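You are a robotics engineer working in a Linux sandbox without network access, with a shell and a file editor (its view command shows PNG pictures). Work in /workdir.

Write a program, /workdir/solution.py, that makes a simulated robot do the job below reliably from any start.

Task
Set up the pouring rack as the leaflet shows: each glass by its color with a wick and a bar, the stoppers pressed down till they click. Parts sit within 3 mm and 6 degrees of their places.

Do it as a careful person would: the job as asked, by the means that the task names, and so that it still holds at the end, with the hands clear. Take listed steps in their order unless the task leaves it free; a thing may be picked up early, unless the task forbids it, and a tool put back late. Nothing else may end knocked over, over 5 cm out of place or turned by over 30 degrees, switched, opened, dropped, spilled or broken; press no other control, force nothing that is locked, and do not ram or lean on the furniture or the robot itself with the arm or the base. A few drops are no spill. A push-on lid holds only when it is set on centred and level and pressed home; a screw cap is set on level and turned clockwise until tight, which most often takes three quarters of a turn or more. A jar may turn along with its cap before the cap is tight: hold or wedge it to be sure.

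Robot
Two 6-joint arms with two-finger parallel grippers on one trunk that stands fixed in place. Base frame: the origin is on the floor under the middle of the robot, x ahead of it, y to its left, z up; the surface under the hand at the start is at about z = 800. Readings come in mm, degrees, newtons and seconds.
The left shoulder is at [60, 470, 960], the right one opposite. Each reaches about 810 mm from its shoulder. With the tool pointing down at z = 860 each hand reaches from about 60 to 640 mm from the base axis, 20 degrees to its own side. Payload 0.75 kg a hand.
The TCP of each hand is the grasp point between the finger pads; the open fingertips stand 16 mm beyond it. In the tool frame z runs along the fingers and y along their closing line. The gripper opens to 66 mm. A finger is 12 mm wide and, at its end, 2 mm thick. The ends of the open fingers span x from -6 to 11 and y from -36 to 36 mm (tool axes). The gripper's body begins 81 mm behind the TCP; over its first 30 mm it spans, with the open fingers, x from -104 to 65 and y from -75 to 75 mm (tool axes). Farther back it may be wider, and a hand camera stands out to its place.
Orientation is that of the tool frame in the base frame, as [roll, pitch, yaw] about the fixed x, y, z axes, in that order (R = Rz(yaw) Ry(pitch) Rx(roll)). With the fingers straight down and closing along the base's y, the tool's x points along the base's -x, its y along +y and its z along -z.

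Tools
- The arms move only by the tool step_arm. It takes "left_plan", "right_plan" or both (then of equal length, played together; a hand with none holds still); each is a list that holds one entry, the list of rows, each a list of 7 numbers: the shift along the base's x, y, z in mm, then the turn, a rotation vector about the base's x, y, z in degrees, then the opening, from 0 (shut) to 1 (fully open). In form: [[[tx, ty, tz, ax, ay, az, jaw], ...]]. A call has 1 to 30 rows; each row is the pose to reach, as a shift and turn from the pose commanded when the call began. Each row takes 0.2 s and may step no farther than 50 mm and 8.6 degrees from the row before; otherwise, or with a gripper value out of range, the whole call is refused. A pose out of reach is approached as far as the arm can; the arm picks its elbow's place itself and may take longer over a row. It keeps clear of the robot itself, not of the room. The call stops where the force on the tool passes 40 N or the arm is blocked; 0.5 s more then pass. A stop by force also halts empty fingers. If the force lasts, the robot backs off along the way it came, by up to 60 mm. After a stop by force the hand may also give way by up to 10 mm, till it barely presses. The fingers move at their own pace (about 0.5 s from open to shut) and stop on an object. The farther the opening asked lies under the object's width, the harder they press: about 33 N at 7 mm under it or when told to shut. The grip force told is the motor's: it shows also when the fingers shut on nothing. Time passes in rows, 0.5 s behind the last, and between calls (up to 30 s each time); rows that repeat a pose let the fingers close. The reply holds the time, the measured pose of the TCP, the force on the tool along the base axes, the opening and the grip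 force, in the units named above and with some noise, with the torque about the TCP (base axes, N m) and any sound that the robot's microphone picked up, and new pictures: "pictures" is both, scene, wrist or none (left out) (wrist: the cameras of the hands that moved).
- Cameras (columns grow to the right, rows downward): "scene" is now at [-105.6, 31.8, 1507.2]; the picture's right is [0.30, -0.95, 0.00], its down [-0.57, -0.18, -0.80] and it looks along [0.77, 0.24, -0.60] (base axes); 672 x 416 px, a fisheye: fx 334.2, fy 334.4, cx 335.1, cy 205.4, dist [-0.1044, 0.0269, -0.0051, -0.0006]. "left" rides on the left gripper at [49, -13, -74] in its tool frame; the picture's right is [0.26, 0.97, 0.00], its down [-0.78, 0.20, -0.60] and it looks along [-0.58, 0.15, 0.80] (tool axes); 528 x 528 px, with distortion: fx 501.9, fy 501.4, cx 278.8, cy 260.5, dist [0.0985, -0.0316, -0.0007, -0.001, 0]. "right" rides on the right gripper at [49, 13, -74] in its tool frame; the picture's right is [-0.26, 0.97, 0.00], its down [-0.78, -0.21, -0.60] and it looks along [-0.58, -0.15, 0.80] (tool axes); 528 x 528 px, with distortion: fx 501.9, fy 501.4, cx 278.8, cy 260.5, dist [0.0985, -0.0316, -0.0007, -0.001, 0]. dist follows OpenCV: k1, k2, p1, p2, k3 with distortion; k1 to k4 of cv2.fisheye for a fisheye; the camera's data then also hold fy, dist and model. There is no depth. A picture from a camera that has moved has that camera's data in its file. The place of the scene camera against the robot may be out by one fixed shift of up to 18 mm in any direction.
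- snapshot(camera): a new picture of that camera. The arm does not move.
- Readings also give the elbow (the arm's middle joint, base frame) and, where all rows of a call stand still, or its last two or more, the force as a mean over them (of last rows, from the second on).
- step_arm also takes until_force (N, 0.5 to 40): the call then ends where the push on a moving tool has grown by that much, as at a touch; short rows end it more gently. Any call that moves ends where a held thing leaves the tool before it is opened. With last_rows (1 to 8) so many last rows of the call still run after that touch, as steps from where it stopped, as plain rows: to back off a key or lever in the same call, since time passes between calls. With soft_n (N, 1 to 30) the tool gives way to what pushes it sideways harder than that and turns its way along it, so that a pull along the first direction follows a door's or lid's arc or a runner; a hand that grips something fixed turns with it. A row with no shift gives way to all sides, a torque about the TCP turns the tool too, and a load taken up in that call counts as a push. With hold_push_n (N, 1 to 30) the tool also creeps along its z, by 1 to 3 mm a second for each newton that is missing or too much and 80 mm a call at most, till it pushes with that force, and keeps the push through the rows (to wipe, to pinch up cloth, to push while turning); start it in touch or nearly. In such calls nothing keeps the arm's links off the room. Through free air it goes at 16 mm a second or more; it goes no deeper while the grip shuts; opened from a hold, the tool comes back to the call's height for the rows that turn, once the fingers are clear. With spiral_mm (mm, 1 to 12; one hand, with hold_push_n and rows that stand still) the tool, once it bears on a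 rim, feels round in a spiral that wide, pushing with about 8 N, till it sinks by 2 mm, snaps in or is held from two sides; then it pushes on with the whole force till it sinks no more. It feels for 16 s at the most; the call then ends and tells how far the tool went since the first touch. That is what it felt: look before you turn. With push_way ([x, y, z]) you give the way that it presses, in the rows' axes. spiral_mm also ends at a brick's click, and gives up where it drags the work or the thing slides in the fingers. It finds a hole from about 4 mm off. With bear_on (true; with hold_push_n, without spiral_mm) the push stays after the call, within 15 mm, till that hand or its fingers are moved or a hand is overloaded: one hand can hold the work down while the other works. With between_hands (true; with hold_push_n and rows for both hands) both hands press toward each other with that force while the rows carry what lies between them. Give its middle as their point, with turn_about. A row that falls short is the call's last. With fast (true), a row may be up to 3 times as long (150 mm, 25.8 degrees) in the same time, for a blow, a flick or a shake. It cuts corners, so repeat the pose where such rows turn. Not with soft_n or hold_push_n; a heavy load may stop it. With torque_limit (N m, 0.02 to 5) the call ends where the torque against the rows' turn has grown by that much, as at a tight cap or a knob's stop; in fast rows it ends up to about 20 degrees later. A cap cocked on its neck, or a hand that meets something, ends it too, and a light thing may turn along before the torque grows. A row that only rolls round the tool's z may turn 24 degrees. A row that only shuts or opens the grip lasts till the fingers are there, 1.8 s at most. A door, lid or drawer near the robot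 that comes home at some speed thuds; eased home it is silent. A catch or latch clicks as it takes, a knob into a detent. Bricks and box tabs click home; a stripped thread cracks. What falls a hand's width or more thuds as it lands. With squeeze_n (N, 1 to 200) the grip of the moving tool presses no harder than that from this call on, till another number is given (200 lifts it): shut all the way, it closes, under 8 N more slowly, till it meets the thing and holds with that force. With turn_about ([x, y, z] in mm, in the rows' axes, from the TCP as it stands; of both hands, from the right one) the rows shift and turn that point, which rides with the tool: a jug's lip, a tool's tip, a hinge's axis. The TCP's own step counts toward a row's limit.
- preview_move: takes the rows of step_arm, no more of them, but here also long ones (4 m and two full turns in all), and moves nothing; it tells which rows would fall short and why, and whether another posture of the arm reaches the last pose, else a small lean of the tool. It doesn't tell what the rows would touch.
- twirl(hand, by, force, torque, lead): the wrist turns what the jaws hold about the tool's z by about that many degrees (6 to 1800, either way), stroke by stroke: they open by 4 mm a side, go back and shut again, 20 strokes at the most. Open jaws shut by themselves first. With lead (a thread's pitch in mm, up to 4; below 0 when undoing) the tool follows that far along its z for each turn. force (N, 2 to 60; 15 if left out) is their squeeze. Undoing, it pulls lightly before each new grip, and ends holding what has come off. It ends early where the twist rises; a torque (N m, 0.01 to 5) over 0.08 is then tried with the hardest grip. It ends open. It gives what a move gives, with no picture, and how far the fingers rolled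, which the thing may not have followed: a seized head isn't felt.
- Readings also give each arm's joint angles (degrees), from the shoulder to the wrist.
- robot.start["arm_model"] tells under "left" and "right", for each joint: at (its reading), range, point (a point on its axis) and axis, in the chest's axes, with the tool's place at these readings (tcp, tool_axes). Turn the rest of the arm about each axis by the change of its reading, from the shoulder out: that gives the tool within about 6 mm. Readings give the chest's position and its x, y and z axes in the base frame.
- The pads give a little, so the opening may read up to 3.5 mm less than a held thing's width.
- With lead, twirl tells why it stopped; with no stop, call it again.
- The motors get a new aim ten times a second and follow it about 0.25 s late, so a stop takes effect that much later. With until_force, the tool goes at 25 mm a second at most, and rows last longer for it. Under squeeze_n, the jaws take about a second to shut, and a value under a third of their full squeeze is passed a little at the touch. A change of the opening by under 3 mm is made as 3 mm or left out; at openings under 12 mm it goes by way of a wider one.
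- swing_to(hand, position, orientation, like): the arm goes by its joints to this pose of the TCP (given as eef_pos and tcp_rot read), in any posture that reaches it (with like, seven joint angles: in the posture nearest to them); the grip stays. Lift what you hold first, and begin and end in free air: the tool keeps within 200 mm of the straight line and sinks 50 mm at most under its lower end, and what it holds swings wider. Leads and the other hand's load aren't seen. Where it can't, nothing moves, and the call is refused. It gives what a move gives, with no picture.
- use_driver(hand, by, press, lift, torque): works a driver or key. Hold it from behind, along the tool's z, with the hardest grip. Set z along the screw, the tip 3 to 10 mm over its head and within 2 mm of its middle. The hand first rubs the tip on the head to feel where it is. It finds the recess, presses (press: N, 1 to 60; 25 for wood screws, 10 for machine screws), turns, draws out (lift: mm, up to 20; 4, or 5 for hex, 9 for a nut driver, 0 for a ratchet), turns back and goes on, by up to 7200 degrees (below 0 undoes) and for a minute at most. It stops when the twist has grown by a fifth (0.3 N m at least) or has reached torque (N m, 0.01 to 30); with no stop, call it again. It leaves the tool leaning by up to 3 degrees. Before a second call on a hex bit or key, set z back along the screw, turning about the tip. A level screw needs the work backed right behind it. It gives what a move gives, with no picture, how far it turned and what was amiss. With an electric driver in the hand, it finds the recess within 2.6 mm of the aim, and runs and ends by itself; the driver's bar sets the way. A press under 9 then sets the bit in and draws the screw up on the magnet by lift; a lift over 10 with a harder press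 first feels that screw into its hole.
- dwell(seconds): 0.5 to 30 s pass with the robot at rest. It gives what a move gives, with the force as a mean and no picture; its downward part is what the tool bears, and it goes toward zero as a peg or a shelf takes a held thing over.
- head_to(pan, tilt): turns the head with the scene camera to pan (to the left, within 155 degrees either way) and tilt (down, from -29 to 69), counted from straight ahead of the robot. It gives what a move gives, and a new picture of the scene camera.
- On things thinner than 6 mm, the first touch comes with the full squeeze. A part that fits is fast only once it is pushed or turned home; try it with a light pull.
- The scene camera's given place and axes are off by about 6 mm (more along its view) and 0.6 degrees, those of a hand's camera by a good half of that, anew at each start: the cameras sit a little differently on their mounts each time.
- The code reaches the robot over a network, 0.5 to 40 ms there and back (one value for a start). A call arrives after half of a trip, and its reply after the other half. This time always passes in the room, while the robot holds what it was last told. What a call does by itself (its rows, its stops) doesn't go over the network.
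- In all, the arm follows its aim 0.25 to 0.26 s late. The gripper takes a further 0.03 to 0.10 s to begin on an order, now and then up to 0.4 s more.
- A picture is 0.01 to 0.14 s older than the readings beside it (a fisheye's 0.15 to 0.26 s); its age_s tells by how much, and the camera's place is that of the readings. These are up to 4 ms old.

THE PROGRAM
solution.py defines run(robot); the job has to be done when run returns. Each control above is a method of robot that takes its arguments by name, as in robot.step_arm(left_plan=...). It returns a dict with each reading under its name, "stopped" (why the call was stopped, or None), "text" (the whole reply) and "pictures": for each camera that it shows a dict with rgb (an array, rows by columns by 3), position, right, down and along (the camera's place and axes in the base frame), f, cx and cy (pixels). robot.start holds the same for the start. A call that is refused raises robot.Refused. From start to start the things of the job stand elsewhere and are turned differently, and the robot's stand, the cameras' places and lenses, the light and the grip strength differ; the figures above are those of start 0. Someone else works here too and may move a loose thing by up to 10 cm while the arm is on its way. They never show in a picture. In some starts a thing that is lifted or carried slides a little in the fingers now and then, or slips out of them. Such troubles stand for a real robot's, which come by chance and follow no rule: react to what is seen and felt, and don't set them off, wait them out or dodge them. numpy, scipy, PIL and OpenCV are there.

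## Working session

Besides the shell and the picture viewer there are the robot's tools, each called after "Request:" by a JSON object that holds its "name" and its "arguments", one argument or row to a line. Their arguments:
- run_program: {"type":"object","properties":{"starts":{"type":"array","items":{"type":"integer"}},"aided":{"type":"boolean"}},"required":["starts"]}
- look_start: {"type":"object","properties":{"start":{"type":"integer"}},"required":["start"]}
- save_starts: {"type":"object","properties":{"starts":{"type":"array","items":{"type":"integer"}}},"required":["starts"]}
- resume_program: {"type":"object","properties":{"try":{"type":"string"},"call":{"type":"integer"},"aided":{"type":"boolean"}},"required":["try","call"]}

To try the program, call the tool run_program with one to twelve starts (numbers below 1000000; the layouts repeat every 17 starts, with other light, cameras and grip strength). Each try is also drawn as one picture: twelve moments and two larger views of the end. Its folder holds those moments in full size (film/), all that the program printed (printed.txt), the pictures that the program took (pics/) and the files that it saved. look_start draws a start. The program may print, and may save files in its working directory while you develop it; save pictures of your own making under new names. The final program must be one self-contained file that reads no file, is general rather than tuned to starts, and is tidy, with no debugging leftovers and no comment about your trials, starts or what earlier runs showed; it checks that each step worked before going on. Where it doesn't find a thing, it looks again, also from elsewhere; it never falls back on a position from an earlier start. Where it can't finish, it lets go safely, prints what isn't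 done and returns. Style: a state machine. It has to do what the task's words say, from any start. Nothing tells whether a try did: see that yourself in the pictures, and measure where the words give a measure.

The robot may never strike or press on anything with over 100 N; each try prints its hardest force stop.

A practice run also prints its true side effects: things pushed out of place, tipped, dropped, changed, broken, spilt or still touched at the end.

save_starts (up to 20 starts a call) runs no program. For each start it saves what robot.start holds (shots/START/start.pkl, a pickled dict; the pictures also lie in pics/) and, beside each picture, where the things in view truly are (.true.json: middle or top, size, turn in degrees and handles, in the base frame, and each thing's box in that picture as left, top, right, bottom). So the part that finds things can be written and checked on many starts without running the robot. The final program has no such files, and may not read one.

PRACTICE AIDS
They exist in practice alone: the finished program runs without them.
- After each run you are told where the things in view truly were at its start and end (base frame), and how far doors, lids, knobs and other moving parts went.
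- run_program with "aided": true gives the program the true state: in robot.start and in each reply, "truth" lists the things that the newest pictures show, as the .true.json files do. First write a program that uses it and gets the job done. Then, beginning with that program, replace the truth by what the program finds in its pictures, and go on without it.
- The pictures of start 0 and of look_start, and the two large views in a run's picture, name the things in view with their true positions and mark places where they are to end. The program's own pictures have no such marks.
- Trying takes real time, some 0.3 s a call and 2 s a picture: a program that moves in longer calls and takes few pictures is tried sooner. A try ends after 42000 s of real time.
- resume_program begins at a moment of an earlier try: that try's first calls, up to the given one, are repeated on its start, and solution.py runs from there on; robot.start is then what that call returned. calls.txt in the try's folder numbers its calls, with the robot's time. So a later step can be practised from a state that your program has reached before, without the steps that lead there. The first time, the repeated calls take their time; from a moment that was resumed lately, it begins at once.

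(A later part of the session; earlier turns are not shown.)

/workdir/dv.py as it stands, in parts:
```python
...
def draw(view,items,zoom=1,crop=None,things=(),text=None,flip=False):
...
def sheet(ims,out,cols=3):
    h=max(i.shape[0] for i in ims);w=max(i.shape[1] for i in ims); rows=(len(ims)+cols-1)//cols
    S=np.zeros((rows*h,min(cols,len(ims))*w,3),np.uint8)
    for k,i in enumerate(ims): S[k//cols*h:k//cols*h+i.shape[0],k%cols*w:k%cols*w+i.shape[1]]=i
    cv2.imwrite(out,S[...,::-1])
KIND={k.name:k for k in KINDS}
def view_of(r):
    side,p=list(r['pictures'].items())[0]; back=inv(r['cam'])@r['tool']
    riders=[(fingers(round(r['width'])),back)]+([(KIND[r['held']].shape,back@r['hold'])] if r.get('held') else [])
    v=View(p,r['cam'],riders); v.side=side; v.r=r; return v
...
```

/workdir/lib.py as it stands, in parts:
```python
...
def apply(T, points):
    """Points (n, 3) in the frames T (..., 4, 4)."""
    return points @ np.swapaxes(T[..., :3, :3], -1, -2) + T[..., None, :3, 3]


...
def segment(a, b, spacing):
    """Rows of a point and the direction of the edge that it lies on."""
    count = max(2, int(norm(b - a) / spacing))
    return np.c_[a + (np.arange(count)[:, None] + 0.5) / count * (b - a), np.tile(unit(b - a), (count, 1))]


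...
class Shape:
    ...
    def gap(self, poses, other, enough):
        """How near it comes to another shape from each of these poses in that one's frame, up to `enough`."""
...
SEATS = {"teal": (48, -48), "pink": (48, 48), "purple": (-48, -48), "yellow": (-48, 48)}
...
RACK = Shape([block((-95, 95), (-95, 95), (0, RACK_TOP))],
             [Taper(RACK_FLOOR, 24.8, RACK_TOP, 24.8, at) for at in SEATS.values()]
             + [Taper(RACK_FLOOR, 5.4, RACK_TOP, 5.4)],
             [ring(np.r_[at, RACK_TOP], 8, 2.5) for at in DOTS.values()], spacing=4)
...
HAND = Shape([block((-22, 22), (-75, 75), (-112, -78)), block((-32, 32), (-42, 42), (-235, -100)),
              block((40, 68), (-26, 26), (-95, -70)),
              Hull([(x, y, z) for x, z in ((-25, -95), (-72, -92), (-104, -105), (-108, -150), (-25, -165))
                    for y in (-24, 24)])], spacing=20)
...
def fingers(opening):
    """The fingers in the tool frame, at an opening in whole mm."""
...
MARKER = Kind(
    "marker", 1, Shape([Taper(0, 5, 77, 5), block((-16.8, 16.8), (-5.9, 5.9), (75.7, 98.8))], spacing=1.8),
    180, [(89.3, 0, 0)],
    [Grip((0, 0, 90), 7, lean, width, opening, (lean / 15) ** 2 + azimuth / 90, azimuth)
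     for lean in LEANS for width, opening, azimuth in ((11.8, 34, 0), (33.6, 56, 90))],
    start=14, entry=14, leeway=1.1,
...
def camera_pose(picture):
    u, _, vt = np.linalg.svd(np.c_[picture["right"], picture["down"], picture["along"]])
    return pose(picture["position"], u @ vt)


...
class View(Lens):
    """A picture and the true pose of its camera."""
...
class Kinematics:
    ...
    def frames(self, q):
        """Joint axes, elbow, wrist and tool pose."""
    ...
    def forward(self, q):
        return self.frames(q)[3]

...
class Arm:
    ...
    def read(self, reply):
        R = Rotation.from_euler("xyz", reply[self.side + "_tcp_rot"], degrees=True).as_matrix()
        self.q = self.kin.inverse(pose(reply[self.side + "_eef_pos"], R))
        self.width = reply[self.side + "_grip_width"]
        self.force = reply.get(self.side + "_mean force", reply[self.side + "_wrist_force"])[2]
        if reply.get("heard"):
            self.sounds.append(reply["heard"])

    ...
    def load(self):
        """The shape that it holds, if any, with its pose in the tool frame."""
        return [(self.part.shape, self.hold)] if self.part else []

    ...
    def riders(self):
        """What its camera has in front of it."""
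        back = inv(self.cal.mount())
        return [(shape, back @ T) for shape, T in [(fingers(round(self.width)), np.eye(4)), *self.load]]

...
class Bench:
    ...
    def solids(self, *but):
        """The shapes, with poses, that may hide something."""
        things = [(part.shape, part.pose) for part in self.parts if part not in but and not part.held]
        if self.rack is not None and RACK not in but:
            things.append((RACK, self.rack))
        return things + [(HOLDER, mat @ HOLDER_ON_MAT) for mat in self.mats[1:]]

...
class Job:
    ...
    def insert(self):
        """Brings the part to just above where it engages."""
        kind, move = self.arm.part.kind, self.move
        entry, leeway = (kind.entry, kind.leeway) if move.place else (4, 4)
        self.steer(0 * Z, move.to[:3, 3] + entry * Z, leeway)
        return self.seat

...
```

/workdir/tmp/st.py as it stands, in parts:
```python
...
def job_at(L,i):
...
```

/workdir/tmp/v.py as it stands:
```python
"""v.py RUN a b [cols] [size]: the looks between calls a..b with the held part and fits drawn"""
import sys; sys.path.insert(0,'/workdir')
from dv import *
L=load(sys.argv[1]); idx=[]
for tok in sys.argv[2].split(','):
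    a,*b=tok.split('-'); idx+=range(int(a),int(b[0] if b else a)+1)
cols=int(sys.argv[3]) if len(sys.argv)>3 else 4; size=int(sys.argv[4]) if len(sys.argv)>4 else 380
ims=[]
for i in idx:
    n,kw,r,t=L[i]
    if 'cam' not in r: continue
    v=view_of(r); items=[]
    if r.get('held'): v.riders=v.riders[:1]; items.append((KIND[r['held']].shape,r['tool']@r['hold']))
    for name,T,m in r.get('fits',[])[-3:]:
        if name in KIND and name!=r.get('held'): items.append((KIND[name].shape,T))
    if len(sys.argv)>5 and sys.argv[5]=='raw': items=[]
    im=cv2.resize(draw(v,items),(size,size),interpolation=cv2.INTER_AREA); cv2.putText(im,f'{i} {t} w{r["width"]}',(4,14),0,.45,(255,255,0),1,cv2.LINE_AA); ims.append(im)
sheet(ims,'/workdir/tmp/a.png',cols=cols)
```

```bash
cd /workdir && export OMP_NUM_THREADS=1 OPENBLAS_NUM_THREADS=1 && awk '/^locate@196/,/^recover@232/' runs/019_start7/trace.txt; cat tmp/mv.py; python3 tmp/mv.py 019_start7 216 233; python3 - <<'E'
import re
s=open('tmp/v.py').read()
s=s.replace("        if name in KIND and","        if name=='rack': items.append((RACK,T))\n        if name in KIND and")
s=s.replace("    if len(sys.argv)>5 and sys.argv[5]=='raw'","    if len(sys.argv)>5 and sys.argv[5]=='rack' and all(s is not RACK for s,_ in items): items.append((RACK,[T for x in L[:i+1] for nm,T,m in x[2].get('fits',[]) if nm=='rack'][-1])); v=view_of(r); v.riders=v.riders[:1]\n    if len(sys.argv)>5 and sys.argv[5]=='raw'")
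open('tmp/v.py','w').write(s)
E
python3 tmp/v.py 019_start7 212-232,300-321 4 400 rack
```

```text
locate@196 yellow glass left lean 24 from [453. 137. 841.] tilt 0.0 to glass of the yellow seat
     fit glass 2 0.96/0.94 [-0.3 0.3 0.1 -0.1 0.0 0.0]
pick@201
     fit glass 1 0.94/0.94 [0.2 -0.2 0.4 -0.2 -0.0 -0.0]
   close_in off [-0.2 0.1 0.2] rot [0.0 -0.4 0.6] F 1.65 q [ -32.   31.   89.  -24.   53. -111.]
     fit glass 1 0.98/0.98 [-0.2 0.2 0.7 -0.1 0.2 0.1]
   hold@210 [0.0 0.1 -0.8 -0.2 0.1 -0.1] w 47.5
carry@210
     fit glass 1 0.88/0.88 [-0.4 0.1 0.6 0.1 0.3 0.1]
   hold@215 [-0.0 0.2 -0.7 -0.1 -0.3 -0.1] w 47.5
     fit glass 1 0.91/0.91 [-0.5 0.2 0.7 0.1 0.5 0.1]
   hold@217 [-0.0 0.2 -0.8 -0.2 -0.4 -0.2] w 47.5
     fit rack 2 0.76/0.69 [-0.2 0.6 0.2 0.0 -0.0 -0.0]
insert@217
   close_in off [-0.1 -0.7 0.3] rot [-0.5 -0.4 0.1] F 0.59 q [-61.  48.  52.  10.  58. 159.]
     fit glass 1 0.92/0.92 [-0.5 0.1 0.6 -0.0 0.2 0.1]
   hold@223 [-0.0 0.2 -0.7 -0.2 -0.1 -0.1] w 47.3
seat@223
   lower off [-1.7 1.2 -5.0] dF 9.2
TROUBLE seat 232 the yellow glass stops 5 mm above its place
recover@232
import sys; sys.path.insert(0,'/workdir'); sys.path.insert(0,'/workdir/tmp')
from dv import *
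def show(L,a,b):
    prev={}
    for i,(n,kw,r,t) in enumerate(L[:b+1]):
        if n!='step_arm': continue
        s=r['side']; j=np.array(r[s+'_joint angles'])[[0,1,3,4,5,6]]*([-1,1,1,-1,1,-1] if s=='left' else 1); rows=np.array(kw[s+'_plan'][0])
        if i>=a: print(i,t[:4],len(rows),'cmd',rows[-1,:6].round(1),'got',(r['tool']-prev[s][0])[:3,3].round(1),'dq',(j-prev[s][1]).round(1),'F',np.round(r[s+'_wrist_force'],1),np.round(r.get(s+'_mean force',[0,0,0])[2],1),'z %.1f'%r['tool'][2,3],r.get('heard') or '',r['stopped'] or '')
        prev[s]=r['tool'],j
if __name__=='__main__':
    np.set_printoptions(precision=1)
    L=load(sys.argv[1])
    for a,b in zip(sys.argv[2::2],sys.argv[3::2]): show(L,int(a),int(b)); print()
216 carr 8 cmd [-43.8 -65.9   1.4  -0.7   0.2   0.1] got [-46.  -64.8  -5.6] dq [ -7.1  11.3 -19.9   1.6   9.8  -6. ] F [-4.1  9.1 -2.1] -2.5 z 931.5  
218 inse 4 cmd [44.8 23.2 -4.4 -1.5 -0.8 -0.5] got [ 46.1  22.5 -18.8] dq [ 5.2 -0.4  4.7 -1.8 -5.4  4.7] F [  5.6 -11.   -1. ] -0.9 z 912.7  
219 inse 5 cmd [ -4.   -0.6 -35.6   1.4   0.4   0. ] got [ -5.5  -2.6 -14.8] dq [-0.8 -0.4  3.7  1.  -4.  -1.2] F [ 0.4 -1.4  0.9] 1.0 z 897.8  
220 inse 4 cmd [ 3.8  3.1 -8.8  0.   0.   0. ] got [ 0.3  1.3 -9.1] dq [ 0.2  0.   1.8  0.  -1.8  0. ] F [ 0.3 -0.9  1.3] 0.8 z 888.7  
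221 inse 3 cmd [ 2.7  1.5 -2.9  0.   0.   0. ] got [ 3.   2.3 -2.6] dq [ 0.3  0.   0.4  0.  -0.6  0. ] F [ 0.6 -0.7  0.5] 1.0 z 886.2  
222 inse 3 cmd [-0.5 -0.9 -2.4  0.   0.   0. ] got [ 0.   0.  -2.8] dq [ 0.   0.2  0.3  0.  -0.3  0.1] F [-0.1 -1.1  0.2] 0.6 z 883.4  
224 seat 3 cmd [-0.8 -0.8 -3.5  0.   0.   0. ] got [ 0.1  0.1 -3.7] dq [ 0.1  0.3  0.1  0.  -0.3  0. ] F [0.2 1.6 1. ] 0.8 z 879.7  
225 seat 3 cmd [-1.  -1.1 -3.1  0.   0.   0. ] got [ 0.5 -0.7 -2.6] dq [ 0.   0.2  0.   0.1 -0.4 -0.1] F [ 0.6 -1.2  0.9] 0.7 z 877.1  
226 seat 3 cmd [-1.4 -0.3 -3.9  0.   0.   0. ] got [ 0.2 -0.2 -2.2] dq [-0.1  0.1  0.4  0.2 -0.6 -0.3] F [ 1.  -1.4  4.5] 3.4 z 874.9  
227 seat 3 cmd [-1.3  0.2 -5.2  0.   0.   0. ] got [ 0.1 -0.8 -0.2] dq [-0.1 -0.1  0.2  0.4 -0.5 -0.3] F [ 1.  -1.   8.4] 9.7 z 874.7  
228 seat 4 cmd [-1.1  1.9 -6.6  0.7  0.4  0. ] got [0.  0.1 0. ] dq [ 0.  -0.1  0.3  0.  -0.3  0. ] F [-0.5 -0.2 10.4] 10.5 z 874.7  
229 seat 4 cmd [-1.1  1.9 -6.6  0.7  0.4  0. ] got [-0.1 -0.   0.1] dq [0.  0.  0.  0.1 0.  0. ] F [-0.8  5.  11.7] 11.4 z 874.8  
230 seat 4 cmd [-1.1  1.9 -6.6  0.7  0.4  0. ] got [ 0.   0.  -0.1] dq [ 0.   0.   0.2  0.  -0.2  0. ] F [-0.4  0.3 15.3] 15.6 z 874.7  
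231 seat 4 cmd [ 3.9 -6.6 25.2 -2.6 -1.6 -0.1] got [-0.1 -0.1 -0.1] dq [ 0.  -0.1  0.1  0.  -0.2  0. ] F [ 1.6 -3.2  5.6] 6.7 z 874.6  
232 seat 4 cmd [ 1.7 -2.8 10.2 -1.1 -0.7 -0. ] got [-0.  -0.9 -0.1] dq [ 0.   0.   0.2  0.  -0.3  0. ] F [ 1.9 -5.5  3.4] 3.0 z 874.5  
233 reco 7 cmd [ 0.3 -0.9 66.  -1.6 -0.8 -0.1] got [-1.2 -1.4 49.3] dq [ 0.  -2.  -5.7 -1.2  7.4  1.4] F [ 0.3 -0.9 -3.7] -3.7 z 923.8  
```

View /workdir/tmp/a.png

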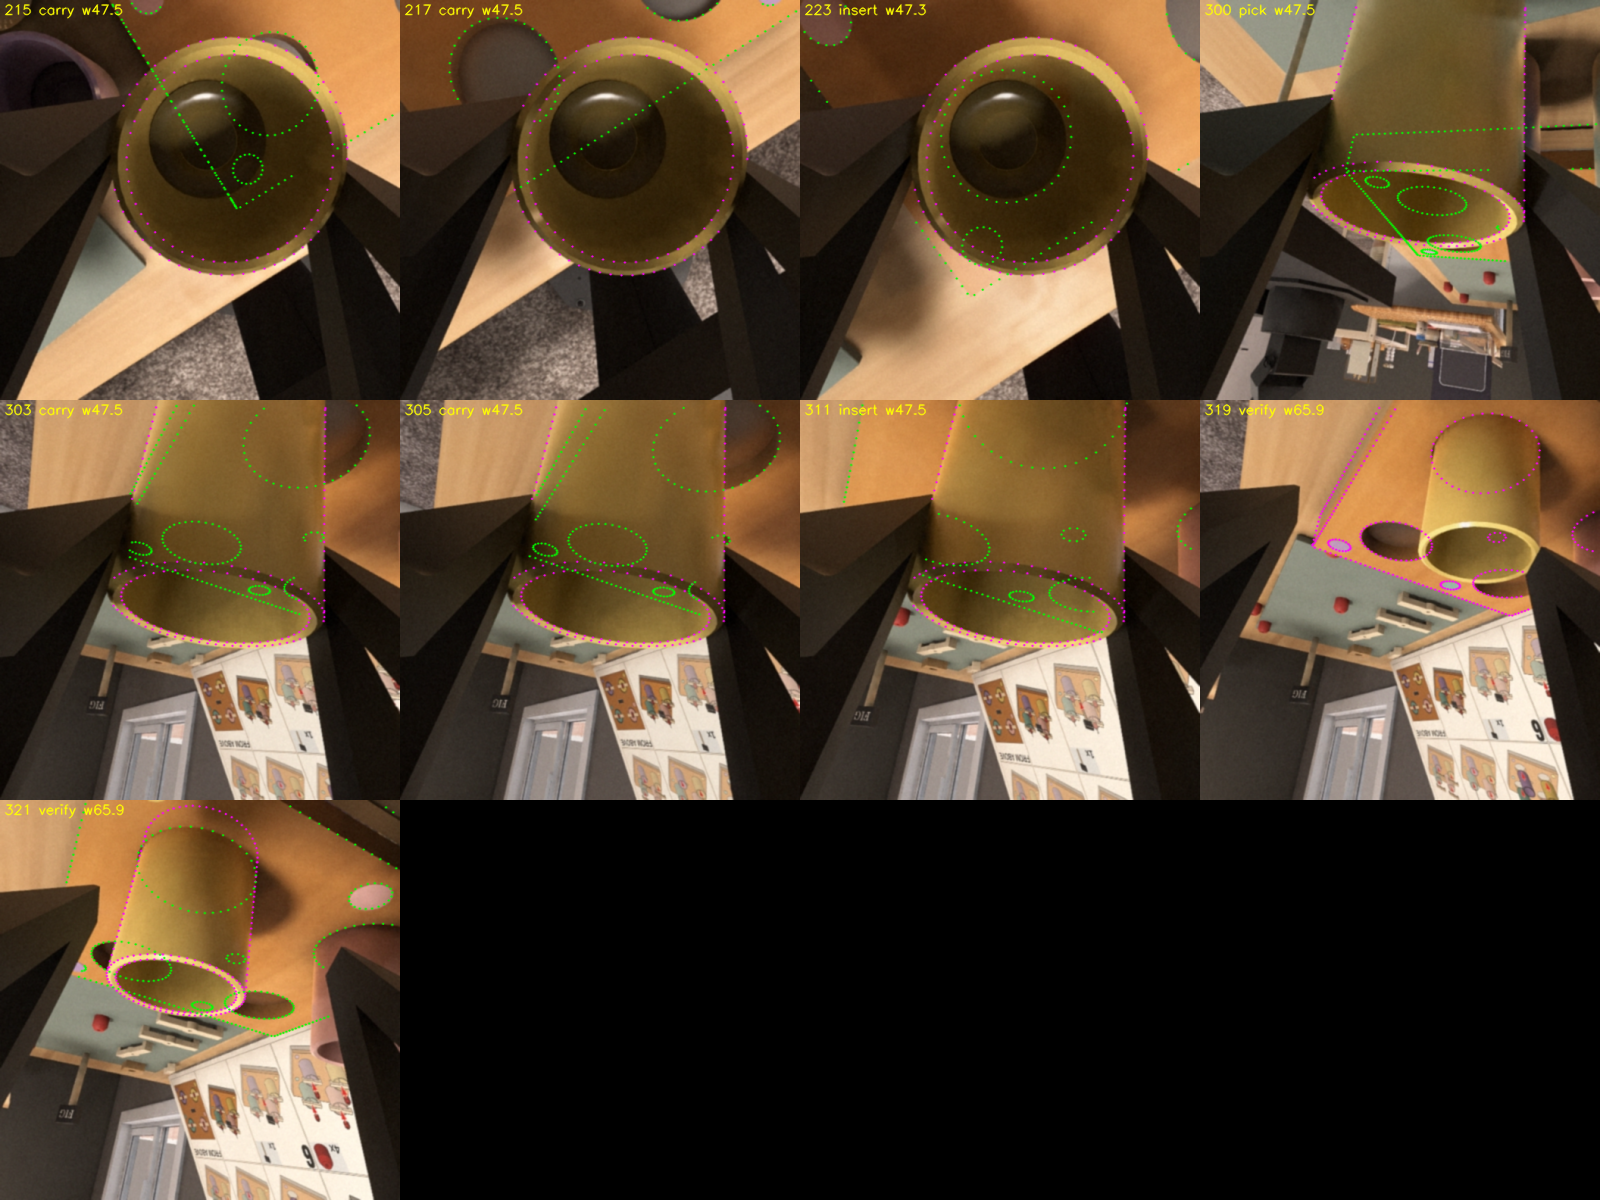

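```bash
cd /workdir && export OMP_NUM_THREADS=1 OPENBLAS_NUM_THREADS=1 && cat > tmp/p3.py <<'E'
from st import *
for run,a,b in (('019_start7',222,233),('019_start7',245,253),('019_start7',265,273),('019_start6',160,169),('019_start6',180,188)):
    L=load(run); J=job_at(L,a); print(run)
    hold=[r['hold'] for n,kw,r,t in L[:a+2] if r.get('hold') is not None][-1]
    rk=[T for x in L[:a+1] for nm,T,m in x[2].get('fits',[]) if nm=='rack'][-1]
    for i in range(a,b):
        n,kw,r,t=L[i]
        if n!='step_arm': continue
        s=r['side']; G=inv(rk)@r['tool']@hold; c=min(SEATS.values(),key=lambda c:norm(G[:2,3]-c))
        gaps=min(min(sh.gap(inv(T)@r['tool'][None],o,30)[0] for o,T in J.bench.solids()) for sh in (HAND,fingers(48)))
        print(i,t[:4],'base',rk[:3,:3]@(G[:3,3]-[*c,16]),'tiltdir',np.degrees((r['tool']@hold)[:2,2]),'F',np.round(r[s+'_wrist_force'],1),'M',r[s+'_wrist_torque'],'gap %.0f'%gaps,'w',r[s+'_grip_width'])
E
python3 tmp/p3.py
```

```text
019_start7
222 inse base [ 0.29  0.52 13.65] tiltdir [-0.65  0.59] F [-0.1 -1.1  0.2] M [0.07, 0.01, 0.03] gap 30 w 47.3
224 seat base [0.35 0.7  9.94] tiltdir [-0.59  0.53] F [0.2 1.6 1. ] M [0.03, 0.04, 0.02] gap 30 w 47.3
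225 seat base [0.97 0.02 7.34] tiltdir [-0.72  0.53] F [ 0.6 -1.2  0.9] M [0.06, 0.03, -0.04] gap 30 w 47.3
226 seat base [ 1.32 -0.27  5.17] tiltdir [-0.86  0.66] F [ 1.  -1.4  4.5] M [0.13, -0.02, 0.02] gap 30 w 47.3
227 seat base [ 1.72 -1.23  5.01] tiltdir [-1.2   0.87] F [ 1.  -1.   8.4] M [0.25, -0.1, 0.07] gap 30 w 47.2
228 seat base [ 1.86 -1.24  5.06] tiltdir [-1.34  1.01] F [-0.5 -0.2 10.4] M [0.14, -0.2, 0.09] gap 30 w 47.2
229 seat base [ 1.8  -1.19  5.14] tiltdir [-1.41  0.95] F [-0.8  5.  11.7] M [-0.08, -0.31, 0.05] gap 30 w 47.2
230 seat base [ 1.87 -1.24  5.06] tiltdir [-1.48  1.02] F [-0.4  0.3 15.3] M [0.05, -0.37, 0.14] gap 30 w 47.2
231 seat base [ 1.73 -1.4   4.98] tiltdir [-1.42  1.08] F [ 1.6 -3.2  5.6] M [0.1, -0.18, 0.05] gap 30 w 47.2
232 seat base [ 1.8  -2.48  4.94] tiltdir [-1.5   1.29] F [ 1.9 -5.5  3.4] M [0.17, 0.02, 0.02] gap 30 w 47.2
019_start7
245 seat base [ 1.2   0.93 10.33] tiltdir [-0.46  0.59] F [ 0.3 -1.   0.8] M [0.07, 0.04, -0.01] gap 30 w 47.2
246 seat base [1.02 0.93 5.97] tiltdir [-0.38  0.38] F [-0.2  0.9  2.2] M [0.13, 0.05, -0.02] gap 30 w 47.2
247 seat base [1.09 0.39 5.68] tiltdir [-0.58  0.45] F [-1.4  3.5  3.6] M [0.13, 0.01, 0.0] gap 30 w 47.2
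248 seat base [ 1.22 -1.33  5.34] tiltdir [-0.86  0.72] F [-1.4  3.3  8. ] M [0.26, 0.01, 0.03] gap 30 w 47.2
249 seat base [ 1.37 -1.26  5.31] tiltdir [-1.04  0.66] F [-2.3  5.4 10.8] M [0.11, -0.24, 0.02] gap 30 w 47.2
250 seat base [ 1.31 -1.2   5.3 ] tiltdir [-1.11  0.59] F [-0.8  2.8 14. ] M [0.19, -0.26, 0.04] gap 30 w 47.2
251 seat base [ 1.45 -1.25  5.39] tiltdir [-1.17  0.53] F [-4.3  6.9 14.4] M [-0.01, -0.4, 0.07] gap 30 w 47.2
252 seat base [ 1.35 -1.35  5.29] tiltdir [-1.17  0.53] F [-2.7  5.9  6. ] M [0.09, -0.17, -0.02] gap 30 w 47.2
019_start7
266 seat base [ 1.89  0.43 10.2 ] tiltdir [-0.15  0.46] F [-0.6 -0.1  1.1] M [0.06, 0.09, -0.01] gap 30 w 47.2
267 seat base [1.56 0.54 5.86] tiltdir [-0.33  0.39] F [ 0.9 -1.5  4.6] M [0.12, -0.03, 0.02] gap 30 w 47.2
268 seat base [ 1.47 -1.74  5.86] tiltdir [-0.69  0.86] F [-0.6  2.1  9. ] M [0.16, -0.06, 0.07] gap 30 w 47.2
269 seat base [ 1.54 -1.69  5.78] tiltdir [-0.76  0.93] F [-0.5  2.8 11.3] M [0.18, -0.15, 0.04] gap 30 w 47.2
270 seat base [ 1.62 -1.68  5.84] tiltdir [-0.88  0.8 ] F [-4.4  6.5 11.8] M [-0.04, -0.31, 0.02] gap 30 w 47.2
271 seat base [ 1.69 -1.63  5.86] tiltdir [-0.95  0.87] F [-2.7  4.8 15. ] M [0.06, -0.4, 0.04] gap 30 w 47.2
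272 seat base [ 1.55 -1.8   5.69] tiltdir [-0.9   0.94] F [ 3.  -2.   7.3] M [0.18, -0.11, -0.02] gap 30 w 47.2
019_start6
160 seat base [-0.45 -0.54  9.82] tiltdir [-0.41 -0.06] F [1.1 1.4 0.3] M [0.08, 0.06, 0.02] gap 14 w 47.1
161 seat base [-0.73 -0.92  6.63] tiltdir [-0.48 -0.  ] F [ 2.3 -0.8  0.6] M [0.07, 0.06, 0.01] gap 13 w 47.1
162 seat base [-0.7  -1.2   5.65] tiltdir [-0.56  0.06] F [-1.1 -1.5  4. ] M [0.06, 0.12, -0.02] gap 13 w 47.1
163 seat base [-0.06 -1.6   5.61] tiltdir [-0.91  0.25] F [-0.7 -0.6  8.6] M [0.08, 0.18, -0.13] gap 13 w 47.1
164 seat base [-0.02 -1.63  5.46] tiltdir [-1.    0.62] F [-1.6 -0.5  9. ] M [0.07, 0.15, -0.08] gap 12 w 47.1
165 seat base [-0.22 -1.49  5.68] tiltdir [-0.52  0.42] F [-5.9  7.8 10.3] M [-0.25, -0.04, -0.06] gap 12 w 47.1
166 seat base [-0.   -1.46  5.69] tiltdir [-0.69  0.37] F [-3.5  3.  14.4] M [-0.1, 0.09, -0.03] gap 12 w 47.1
167 seat base [ 0.19 -1.57  5.71] tiltdir [-0.82  0.37] F [-3.3  3.7 17.6] M [-0.12, 0.14, -0.13] gap 13 w 47.1
168 seat base [ 0.16 -1.54  5.71] tiltdir [-0.68  0.55] F [ 1.4 -3.8  5.5] M [-0.04, 0.06, 0.01] gap 12 w 47.1
019_start6
180 inse base [-0.05 -2.71 12.64] tiltdir [-0.31  0.26] F [-0.5 -0.7  0.8] M [0.1, 0.07, -0.01] gap 15 w 47.1
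182 inse base [-0.87 -0.94 26.98] tiltdir [0.11 0.  ] F [ 0.5 -0.7  1.3] M [0.07, 0.05, 0.0] gap 27 w 47.1
183 inse base [-0.22 -1.36 19.07] tiltdir [0.11 0.  ] F [-0.4 -0.5  1.3] M [0.08, 0.07, 0.0] gap 22 w 47.1
184 inse base [-0.15 -0.76 14.95] tiltdir [ 0.15 -0.12] F [ 0.8 -1.3  0.9] M [0.08, 0.06, 0.02] gap 18 w 47.1
185 inse base [-0.76  0.59 10.51] tiltdir [ 0.27 -0.3 ] F [ 1.7 -2.5  0.5] M [0.07, 0.08, -0.01] gap 14 w 47.1
187 seat base [-0.29 -0.38 10.24] tiltdir [ 0.16 -0.12] F [-0.8  1.4  1. ] M [0.08, 0.05, -0.03] gap 13 w 47.1
```

```bash
cd /workdir && export OMP_NUM_THREADS=1 OPENBLAS_NUM_THREADS=1 && python3 tmp/mv.py 019_start7 665 672; python3 - <<'E'
import sys; sys.path.insert(0,'/workdir')
from dv import *
L=load('019_start7'); print(L[668][2]['text'][:700])
import collections,re
c=collections.Counter()
for s in (1,2,4,6,7,13):
    for i,(n,kw,r,t) in enumerate(load(f'019_start{s}')):
        if n=='step_arm':
            for l in r['text'].split('\n'):
                if not re.match(r'(left|right)_|clock|chest|head',l): c[re.sub(r'[-\d.]+','#',l)[:170]]+=1
for k,v in c.most_common(20): print(v,k)
E
python3 tmp/mv.py 019_start4 660 670; python3 tmp/v.py 019_start4 640-684 4 380
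```

```text
665 pick 3 cmd [0. 0. 0. 0. 0. 0.] got [-0.5  0.9  0.6] dq [ 0.  -0.1  0.1  0.1 -0.4  0. ] F [ 1.4  6.5 -2.6] -2.1 z 867.9  
666 pick 6 cmd [-22.5  43.  -26.4  -0.7  -3.7  -0.7] got [-21.8  42.1 -18.6] dq [  4.5   9.5 -12.5  -1.8   6.5   1.6] F [-0.2 -6.5  0.6] 1.4 z 849.3  
668 pick 6 cmd [  3.2   2.9 -32.   -0.1   0.1   0.6] got [ 1.5  4.4 -1.9] dq [ 0.   0.8 -1.1 -0.5 -0.2  0. ] F [-0.9 -9.1  5.3] 0 z 847.4  
669 pick 7 cmd [  1.   -1.6 -32.2   0.    0.    0. ] got [0.  0.1 0.1] dq [0.  0.1 0.  0.  0.  0. ] F [-2.9 -8.2  6.8] 0 z 847.5  
670 pick 7 cmd [  0.   -2.5 -35.6   0.    0.    0. ] got [0.1 0.1 0. ] dq [ 0.   0.   0.  -0.1  0.   0. ] F [-1.8 -7.4  6.1] 0 z 847.5  
671 pick 7 cmd [ -0.8  -3.2 -37.7   0.    0.    0. ] got [ 0.   0.1 -0. ] dq [0. 0. 0. 0. 0. 0.] F [-1.  -6.8  4.8] 0 z 847.5  
672 pick 3 cmd [0. 0. 0. 0. 0. 0.] got [0.2 0.8 0.2] dq [ 0.   0.   0.  -0.1 -0.2  0.2] F [-1.  -5.1  5.9] 5.6 z 847.7  

clock: 1129.2
left_eef_pos: [230.9, 443.1, 1098.3]
left_tcp_rot: [177.5, -1.5, -175.2]
left_wrist_force: [1.1, 0.0, 0.4]
left_wrist_torque: [0.0, -0.04, 0.0]
left_grip_width: 65.5
left_grasp_force: 0.0
left_joint angles: [11.2, -33.3, 0.0, 112.9, -2.0, 102.5, 15.5]
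left_elbow: [-53.0, 492.0, 1243.1]
right_eef_pos: [315.2, 64.1, 855.1]
right_tcp_rot: [171.6, -51.7, 11.8]
right_wrist_force: [-0.9, -9.1, 5.3]
right_wrist_torque: [-0.05, 0.72, 0.31]
right_grip_width: 30.0
right_grasp_force: 0.0
right_joint angles: [79.6, 50.2, 0.0, 65.1, -57.9, 66.1, -82.2]
right_elbow: [108.8, -206.1, 1106.1]
right hand out of reach, approached as far as the arm can: row 2 (row 2: the arm would meet the robot's
2244 right joints allow a turn about the tool's z of: [#, #]
1504 left joints allow a turn about the tool's z of: [#, #]
15 heard: snap
5 right hand out of reach, approached as far as the arm can: row # (row #: the arm would meet the robot's body; short by # mm and # degrees)
660 thre 3 cmd [-0.9  0.7 -3.6  0.   0.   0. ] got [-0.8  1.2 -2.8] dq [ 0.2  0.   0.4  0.  -0.7  0.2] F [0.8 1.2 2. ] 1.7 z 934.7  
661 thre 3 cmd [ 0.1 -0.7 -4.3  0.   0.   0. ] got [-0.7 -0.4 -4.7] dq [ 0.   0.   1.   0.  -0.8  0. ] F [1.  0.8 2.6] 1.7 z 930.0  
662 thre 3 cmd [ 1.1 -0.4 -3.2  0.   0.   0. ] got [ 0.2  0.6 -2.6] dq [ 0.   0.3  0.   0.  -0.3  0. ] F [-0.4  0.7  1.2] 1.4 z 927.4  
663 thre 5 cmd [  2.5  -2.5 -18.   -1.   -0.4  -0.4] got [  2.4  -1.2 -17.5] dq [ 0.   1.3  1.  -0.6 -1.6  0. ] F [0.2 0.9 1.9] 2.0 z 909.9  
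664 thre 3 cmd [-2.1  0.7 -4.9  0.   0.   0. ] got [-0.7 -0.4 -5.4] dq [ 0.  0.  1.  0. -1.  0.] F [1.9 1.4 2. ] 1.8 z 904.5  
665 thre 3 cmd [-0.7  0.7 -2.2  0.   0.   0. ] got [-0.5  0.3 -2.2] dq [ 0.1  0.1  0.4 -0.1 -0.5  0.1] F [1.8 1.5 0.6] 2.0 z 902.3  
666 thre 3 cmd [-0.3  0.6 -1.8  0.   0.   0. ] got [-0.4  0.3 -1.8] dq [ 0.1  0.   0.2  0.  -0.3  0.1] F [0.9 1.1 1.8] 1.7 z 900.5  
667 seat 3 cmd [ 0.1  0.2 -3.2  0.   0.   0. ] got [ 0.3  0.4 -2.9] dq [ 0.   0.2  0.2  0.  -0.4  0. ] F [0.4 0.3 2.1] 1.7 z 897.6  
668 seat 3 cmd [-0.2 -0.1 -3.6  0.   0.   0. ] got [-0.5  2.3 -0.2] dq [ 0.2  0.   0.1  0.  -0.6  0. ] F [2.2 3.1 8.2] 8.0 z 897.4  
669 seat 4 cmd [ 1.3  1.8  6.9  0.7 -0.5 -0. ] got [-0.2  0.2  0.1] dq [0.  0.  0.  0.1 0.  0. ] F [1.1 1.  4.2] 4.9 z 897.5  
670 seat 4 cmd [ 0.7  0.9  3.5  0.4 -0.3 -0. ] got [0.3 0.1 0.1] dq [ 0.   0.   0.  -0.1 -0.1  0. ] F [0.9 1.2 2.6] 2.8 z 897.6  
```

View /workdir/tmp/a.png

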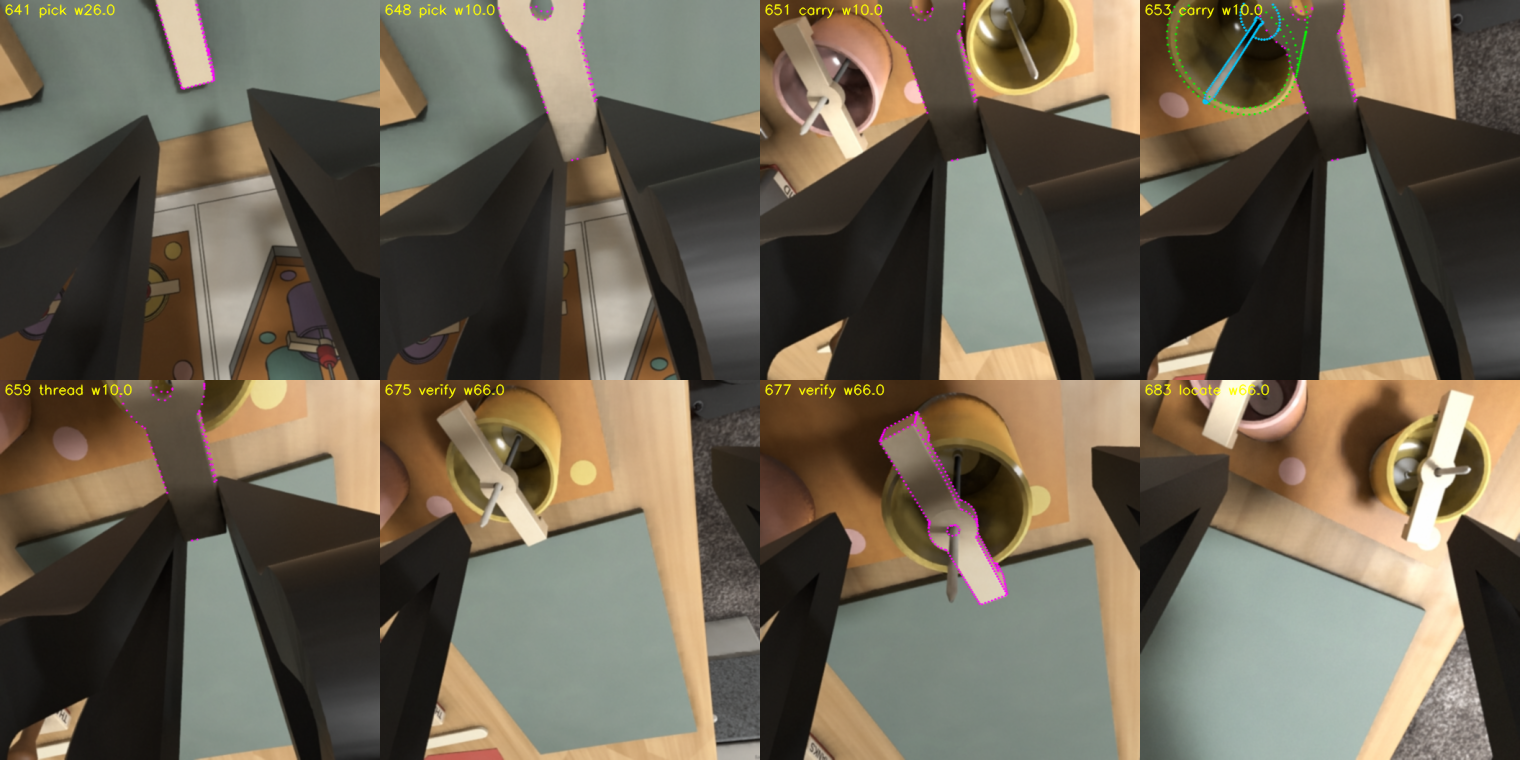

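```bash
cd /workdir && export OMP_NUM_THREADS=1 OPENBLAS_NUM_THREADS=1 && cat > tmp/p4.py <<'E'
from st import *
L=load('019_start7'); J=job_at(L,668); a=J.arms[1]
T=a.kin.forward(a.q); ax,el,wr,_=a.kin.frames(a.q); print('elbow',el,'wrist',wr)
for s in HAND.solids:
    c=apply(T,s.corners); print(c[np.argsort(c[:,2]+c[:,0])[:3]].round())
# how near other executed poses came
pts=[]
for s in (1,2,4,6,7,13):
    L=load(f'019_start{s}'); J=job_at(L,200)
    for i,(n,kw,r,t) in enumerate(L):
        if n=='step_arm' and 'would meet' not in r['text']:
            a=J.arms[r['side']=='right']; a.read(r); c=apply(a.kin.forward(a.q),np.vstack([x.corners for x in HAND.solids])); pts.append(c)
P=np.vstack(pts)
for x in range(100,300,20): m=(P[:,0]<x)&(abs(P[:,1])<380); print(x,P[m,2].min().round() if m.any() else None)
L=load('019_start1'); p=[r for n,kw,r,t in L if n=='head_to'][0]['pictures']['scene']; v=View(p,camera_pose(p))
items=[(segment(np.array([x,-400.,z]),np.array([x,400.,z]),10),np.eye(4)) for x,z in ((150,830),(180,830),(150,780),(200,800))]
sheet([draw(v,items,zoom=2)],'/workdir/tmp/a.png')
E
python3 tmp/p4.py
```

```text
elbow [ 108.56 -205.56 1106.44] wrist [157.44  60.95 977.56]
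[[207. 134. 900.]
 [233. 134. 879.]
 [220. -15. 913.]]
[[106.  98. 970.]
 [114.  15. 978.]
 [213. 100. 887.]]
[[262.  93. 942.]
 [282.  94. 927.]
 [267.  42. 947.]]
[[129.  72. 860.]
 [133.  24. 864.]
 [167.  73. 836.]]
100 866.0
120 866.0
140 835.0
160 835.0
180 835.0
200 835.0
220 819.0
240 819.0
260 819.0
280 819.0
```

View /workdir/tmp/a.png

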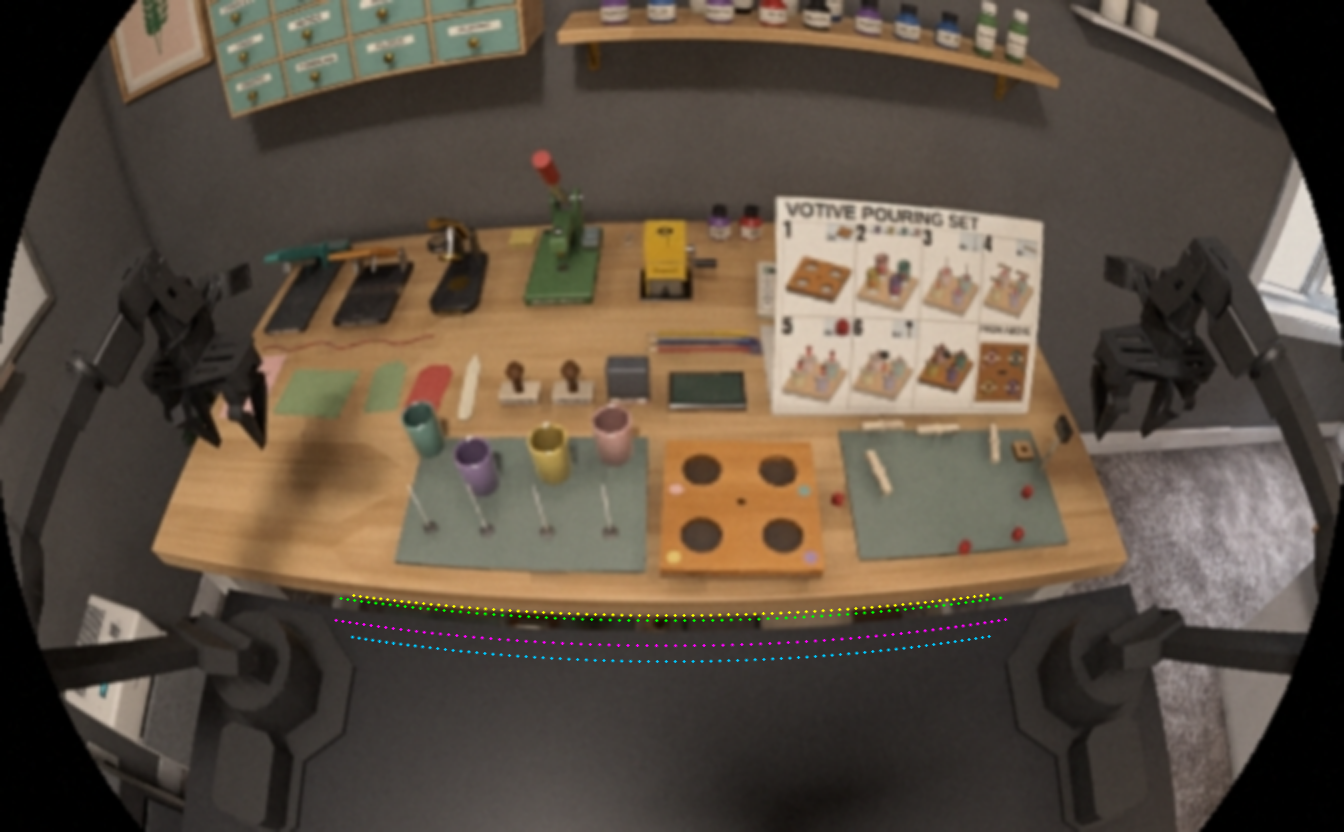

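```bash
cd /workdir && sed -n 225,230p runs/019_start7/calls.txt | cut -c1-200; cat > solution.py <<'E'
import numpy as np
def show(r):
    print({k:v for k,v in r.items() if k.startswith('left_') and 'joint' not in k and 'elbow' not in k},r['clock'],r['stopped']); print([l for l in r['text'].split('\n') if not l.startswith(('left_','right_','clock','chest','head'))])
def run(robot):
    show(robot.start)
    r=robot.step_arm(left_plan=[[[0,0,0,0,0,0,0]]*5],hold_push_n=8,spiral_mm=3,push_way=[0,0,-1]); show(r)
    r=robot.step_arm(left_plan=[[[0,0,0,0,0,0,0]]*3]); show(r)
    r=robot.step_arm(left_plan=[[[0,0,0,0,0,0,0]]*3],pictures='wrist'); show(r)
E
```

```text
225 421.2 s step_arm
226 422.4 s step_arm
227 423.5 s step_arm
228 424.8 s step_arm
229 426.1 s step_arm
230 427.5 s step_arm
```

Request:
{"name": "resume_program", "arguments": {
  "try": "019_start7",
  "call": 227,
  "aided": true
}}

```text
start 7: the program ran to its end; ended at 442 s after 3 calls; force stops 0; side effects: pour yellow is still touched; picture: runs/020_start7/film.png
truly, at the start (base frame, mm): pouring rack middle [435.0, -131.0, 814.0], turned -91.0 degrees; pink votive glass middle [519.0, 66.0, 841.0], turned 165.0 degrees; votive wick middle [358.0, 313.0, 857.0], turned -84.0 degrees; wick bar middle [475.0, -295.0, 814.0], turned 0.0 degrees; teal votive glass middle [436.0, 325.0, 841.0], turned 56.0 degrees; votive wick middle [366.0, 235.0, 857.0], turned -84.0 degrees; wick bar middle [475.0, -355.0, 814.0], turned 0.0 degrees; yellow votive glass middle [456.0, 147.0, 841.0], turned 170.0 degrees; votive wick middle [375.0, 158.0, 857.0], turned -84.0 degrees; wick bar middle [457.0, -440.0, 814.0], turned 73.0 degrees; purple votive glass middle [460.0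, 246.0, 841.0], turned -84.0 degrees; votive wick middle [383.0, 80.0, 857.0], turned -84.0 degrees; wick bar middle [533.0, -515.0, 811.0], turned -77.0 degrees; scent marker middle [414.0, -549.0, 857.0], turned -127.0 degrees; wick stopper middle [357.0, -248.0, 807.0], turned -169.0 degrees; wick stopper middle [399.0, -361.0, 815.0], turned 57.0 degrees
truly, at the end (base frame, mm): pouring rack middle [435.0, -131.0, 814.0], turned -91.0 degrees; pink votive glass middle [484.0, -84.0, 849.0], turned 118.0 degrees; wick bar middle [475.0, -295.0, 814.0], turned 0.0 degrees; wick bar middle [475.0, -355.0, 814.0], turned 0.0 degrees; yellow votive glass middle [389.0, -82.0, 850.0], turned -152.0 degrees; votive wick middle [375.0, 158.0, 858.0], turned -84.0 degrees; wick bar middle [457.0, -440.0, 814.0], turned 73.0 degrees; purple votive glass middle [436.0, 10.0, 833.0], turned 96.0 degrees; wick bar middle [533.0, -515.0, 811.0], turned -77.0 degrees; scent marker middle [414.0, -549.0, 857.0], turned -127.0 degrees; wick stopper middle [357.0, -248.0, 807.0], turned -169.0 degrees; wick stopper middle [399.0, -361.0, 815.0], turned 57.0 degrees; wick stopper middle [317.0, -484.0, 807.0], turned -153.0 degrees; wick stopper middle [337.0, -531.0, 815.0], turned -20.0 degrees; open ink pad middle [605.0, -90.0, 807.0], turned -90.0 degrees; self-inking stamp middle [600.0, 20.0, 835.0], turned -90.0 degrees
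{'left_eef_pos': [389.1, -74.5, 871.7], 'left_tcp_rot': [-178.4, -24.1, -43.8], 'left_wrist_force': [0.3, -0.5, 8.8], 'left_mean force': [-0.39, -0.63, 9.7], 'left_wrist_torque': [0.21, -0.07, 0.1], 'left_grip_width': 47.2, 'left_grasp_force': 32.6} 423.5 None
["left joints allow a turn about the tool's z of: [10.0, -330.0]"]
{'left_eef_pos': [389.0, -75.3, 865.3], 'left_tcp_rot': [-179.6, -25.9, -45.1], 'left_wrist_force': [4.1, -4.8, 7.6], 'left_mean force': [-0.38, 0.34, 8.29], 'left_wrist_torque': [-0.18, -0.14, 0.08], 'left_grip_width': 47.0, 'left_grasp_force': 31.9} 440.2 None
["left joints allow a turn about the tool's z of: [10.0, -330.0]", 'the left tool went since the first touch: [0.4, -1.0, -6.0]']
{'left_eef_pos': [389.0, -75.2, 865.3], 'left_tcp_rot': [-179.6, -25.9, -45.1], 'left_wrist_force': [3.8, -5.5, 7.2], 'left_mean force': [3.31, -4.87, 7.63], 'left_wrist_torque': [-0.18, -0.13, 0.09], 'left_grip_width': 47.0, 'left_grasp_force': 31.8} 441.3 None
["left joints allow a turn about the tool's z of: [10.0, -330.0]"]
{'left_eef_pos': [388.9, -75.2, 865.3], 'left_tcp_rot': [-179.7, -25.9, -45.1], 'left_wrist_force': [3.1, -5.1, 7.2], 'left_mean force': [3.21, -4.87, 7.41], 'left_wrist_torque': [-0.19, -0.15, 0.09], 'left_grip_width': 47.0, 'left_grasp_force': 31.6} 442.4 None
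["left joints allow a turn about the tool's z of: [10.0, -330.0]"]
```

```bash
cd /workdir && export OMP_NUM_THREADS=1 OPENBLAS_NUM_THREADS=1; awk '/^locate@896/,/^release/' runs/019_start13/trace.txt | grep -E "hold|close|lower|fit marker" | cut -c1-100; cat > tmp/p5.py <<'E'
from st import *
L=load('019_start13'); ims=[]
for i in range(896,950):
    r=L[i][2]
    if r.get('held'):
        v=view_of(r); v.riders=v.riders[:1]; v.rgb=255*(v.rgb/255)**0.55; ims.append(draw(v,[(MARKER.shape,r['tool']@r['hold'])],zoom=1.5,crop=((264,170),170),text=str(i)))
sheet(ims[:6],'/workdir/tmp/a.png',cols=3)
E
python3 tmp/p5.py
```

```text
     fit marker 2 0.80/0.78 [-0.7 0.2 -0.1 0.7 1.1 -2.0]
     fit marker 1 0.64/0.64 [-1.8 0.1 -1.3 0.6 1.3 -0.3]
   close_in off [-0.9 -0.1 -0.8] rot [-0.2 -0.7 -0.3] F 1.74 q [ -4.   1. 121.  -1.  55.  95.]
     fit marker 1 0.87/0.87 [-0.8 -0.4 -1.1 0.4 0.7 -0.1]
   hold@912 [-0.8 -0.0 1.1 0.7 0.3 0.1] w 10.9
     fit marker 1 0.85/0.85 [-0.1 -0.1 -4.3 0.6 0.3 0.2]
   hold@915 [-0.7 0.1 4.4 0.3 0.6 -0.2] w 10.9
     fit marker 1 0.86/0.86 [-0.2 -0.2 -4.4 0.7 0.2 -0.0]
   hold@917 [-0.7 -0.0 4.4 0.2 0.7 0.0] w 10.9
   close_in off [0.4 -0.5 -1.2] rot [-0.2 0.2 -0.1] F 1.26 q [ 58.  41.  52.  -1.  86. 147.]
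     fit marker 1 0.80/0.80 [-0.1 0.1 -4.6 1.0 0.1 0.1]
   hold@923 [-0.7 0.0 4.6 0.1 1.0 -0.1] w 10.9
   close_in off [0.4 1.4 -0.5] rot [-0.1 -0.0 0.1] F 0.61 q [ 58.  40.  53.  -2.  86. 147.]
     fit marker 1 0.69/0.69 [0.1 1.0 -1.6 0.0 0.1 -1.0]
   hold@928 [1.0 0.0 1.6 0.1 0.0 1.0] w 10.9
   close_in off [0.5 1.1 -0.3] rot [0.0 0.0 0.0] F 2.32 q [ 57.  39.  56.  -1.  83. 146.]
     fit marker 1 0.87/0.87 [-0.1 -0.2 -4.6 0.7 0.1 0.0]
   hold@933 [-0.8 -0.0 4.7 0.1 0.7 -0.0] w 10.9
   close_in off [-0.9 -1.8 -0.2] rot [0.1 -0.3 -0.4] F 1.55 q [ 58.  41.  53.  -2.  85. 147.]
     fit marker 1 0.70/0.70 [-0.1 0.1 -3.4 -0.2 0.2 -0.6]
   hold@938 [0.3 -0.0 3.4 0.2 -0.3 0.6] w 10.9
   close_in off [-0.1 1.5 1.1] rot [-0.3 0.5 0.0] F -0.27 q [ 57.  40.  55.  -1.  84. 146.]
     fit marker 1 0.84/0.84 [-0.2 -0.2 -4.6 0.7 0.1 0.0]
   hold@943 [-0.8 -0.0 4.7 0.1 0.7 -0.0] w 10.9
   lower off [-1.1 -0.8 -11.1] dF 4.8
```

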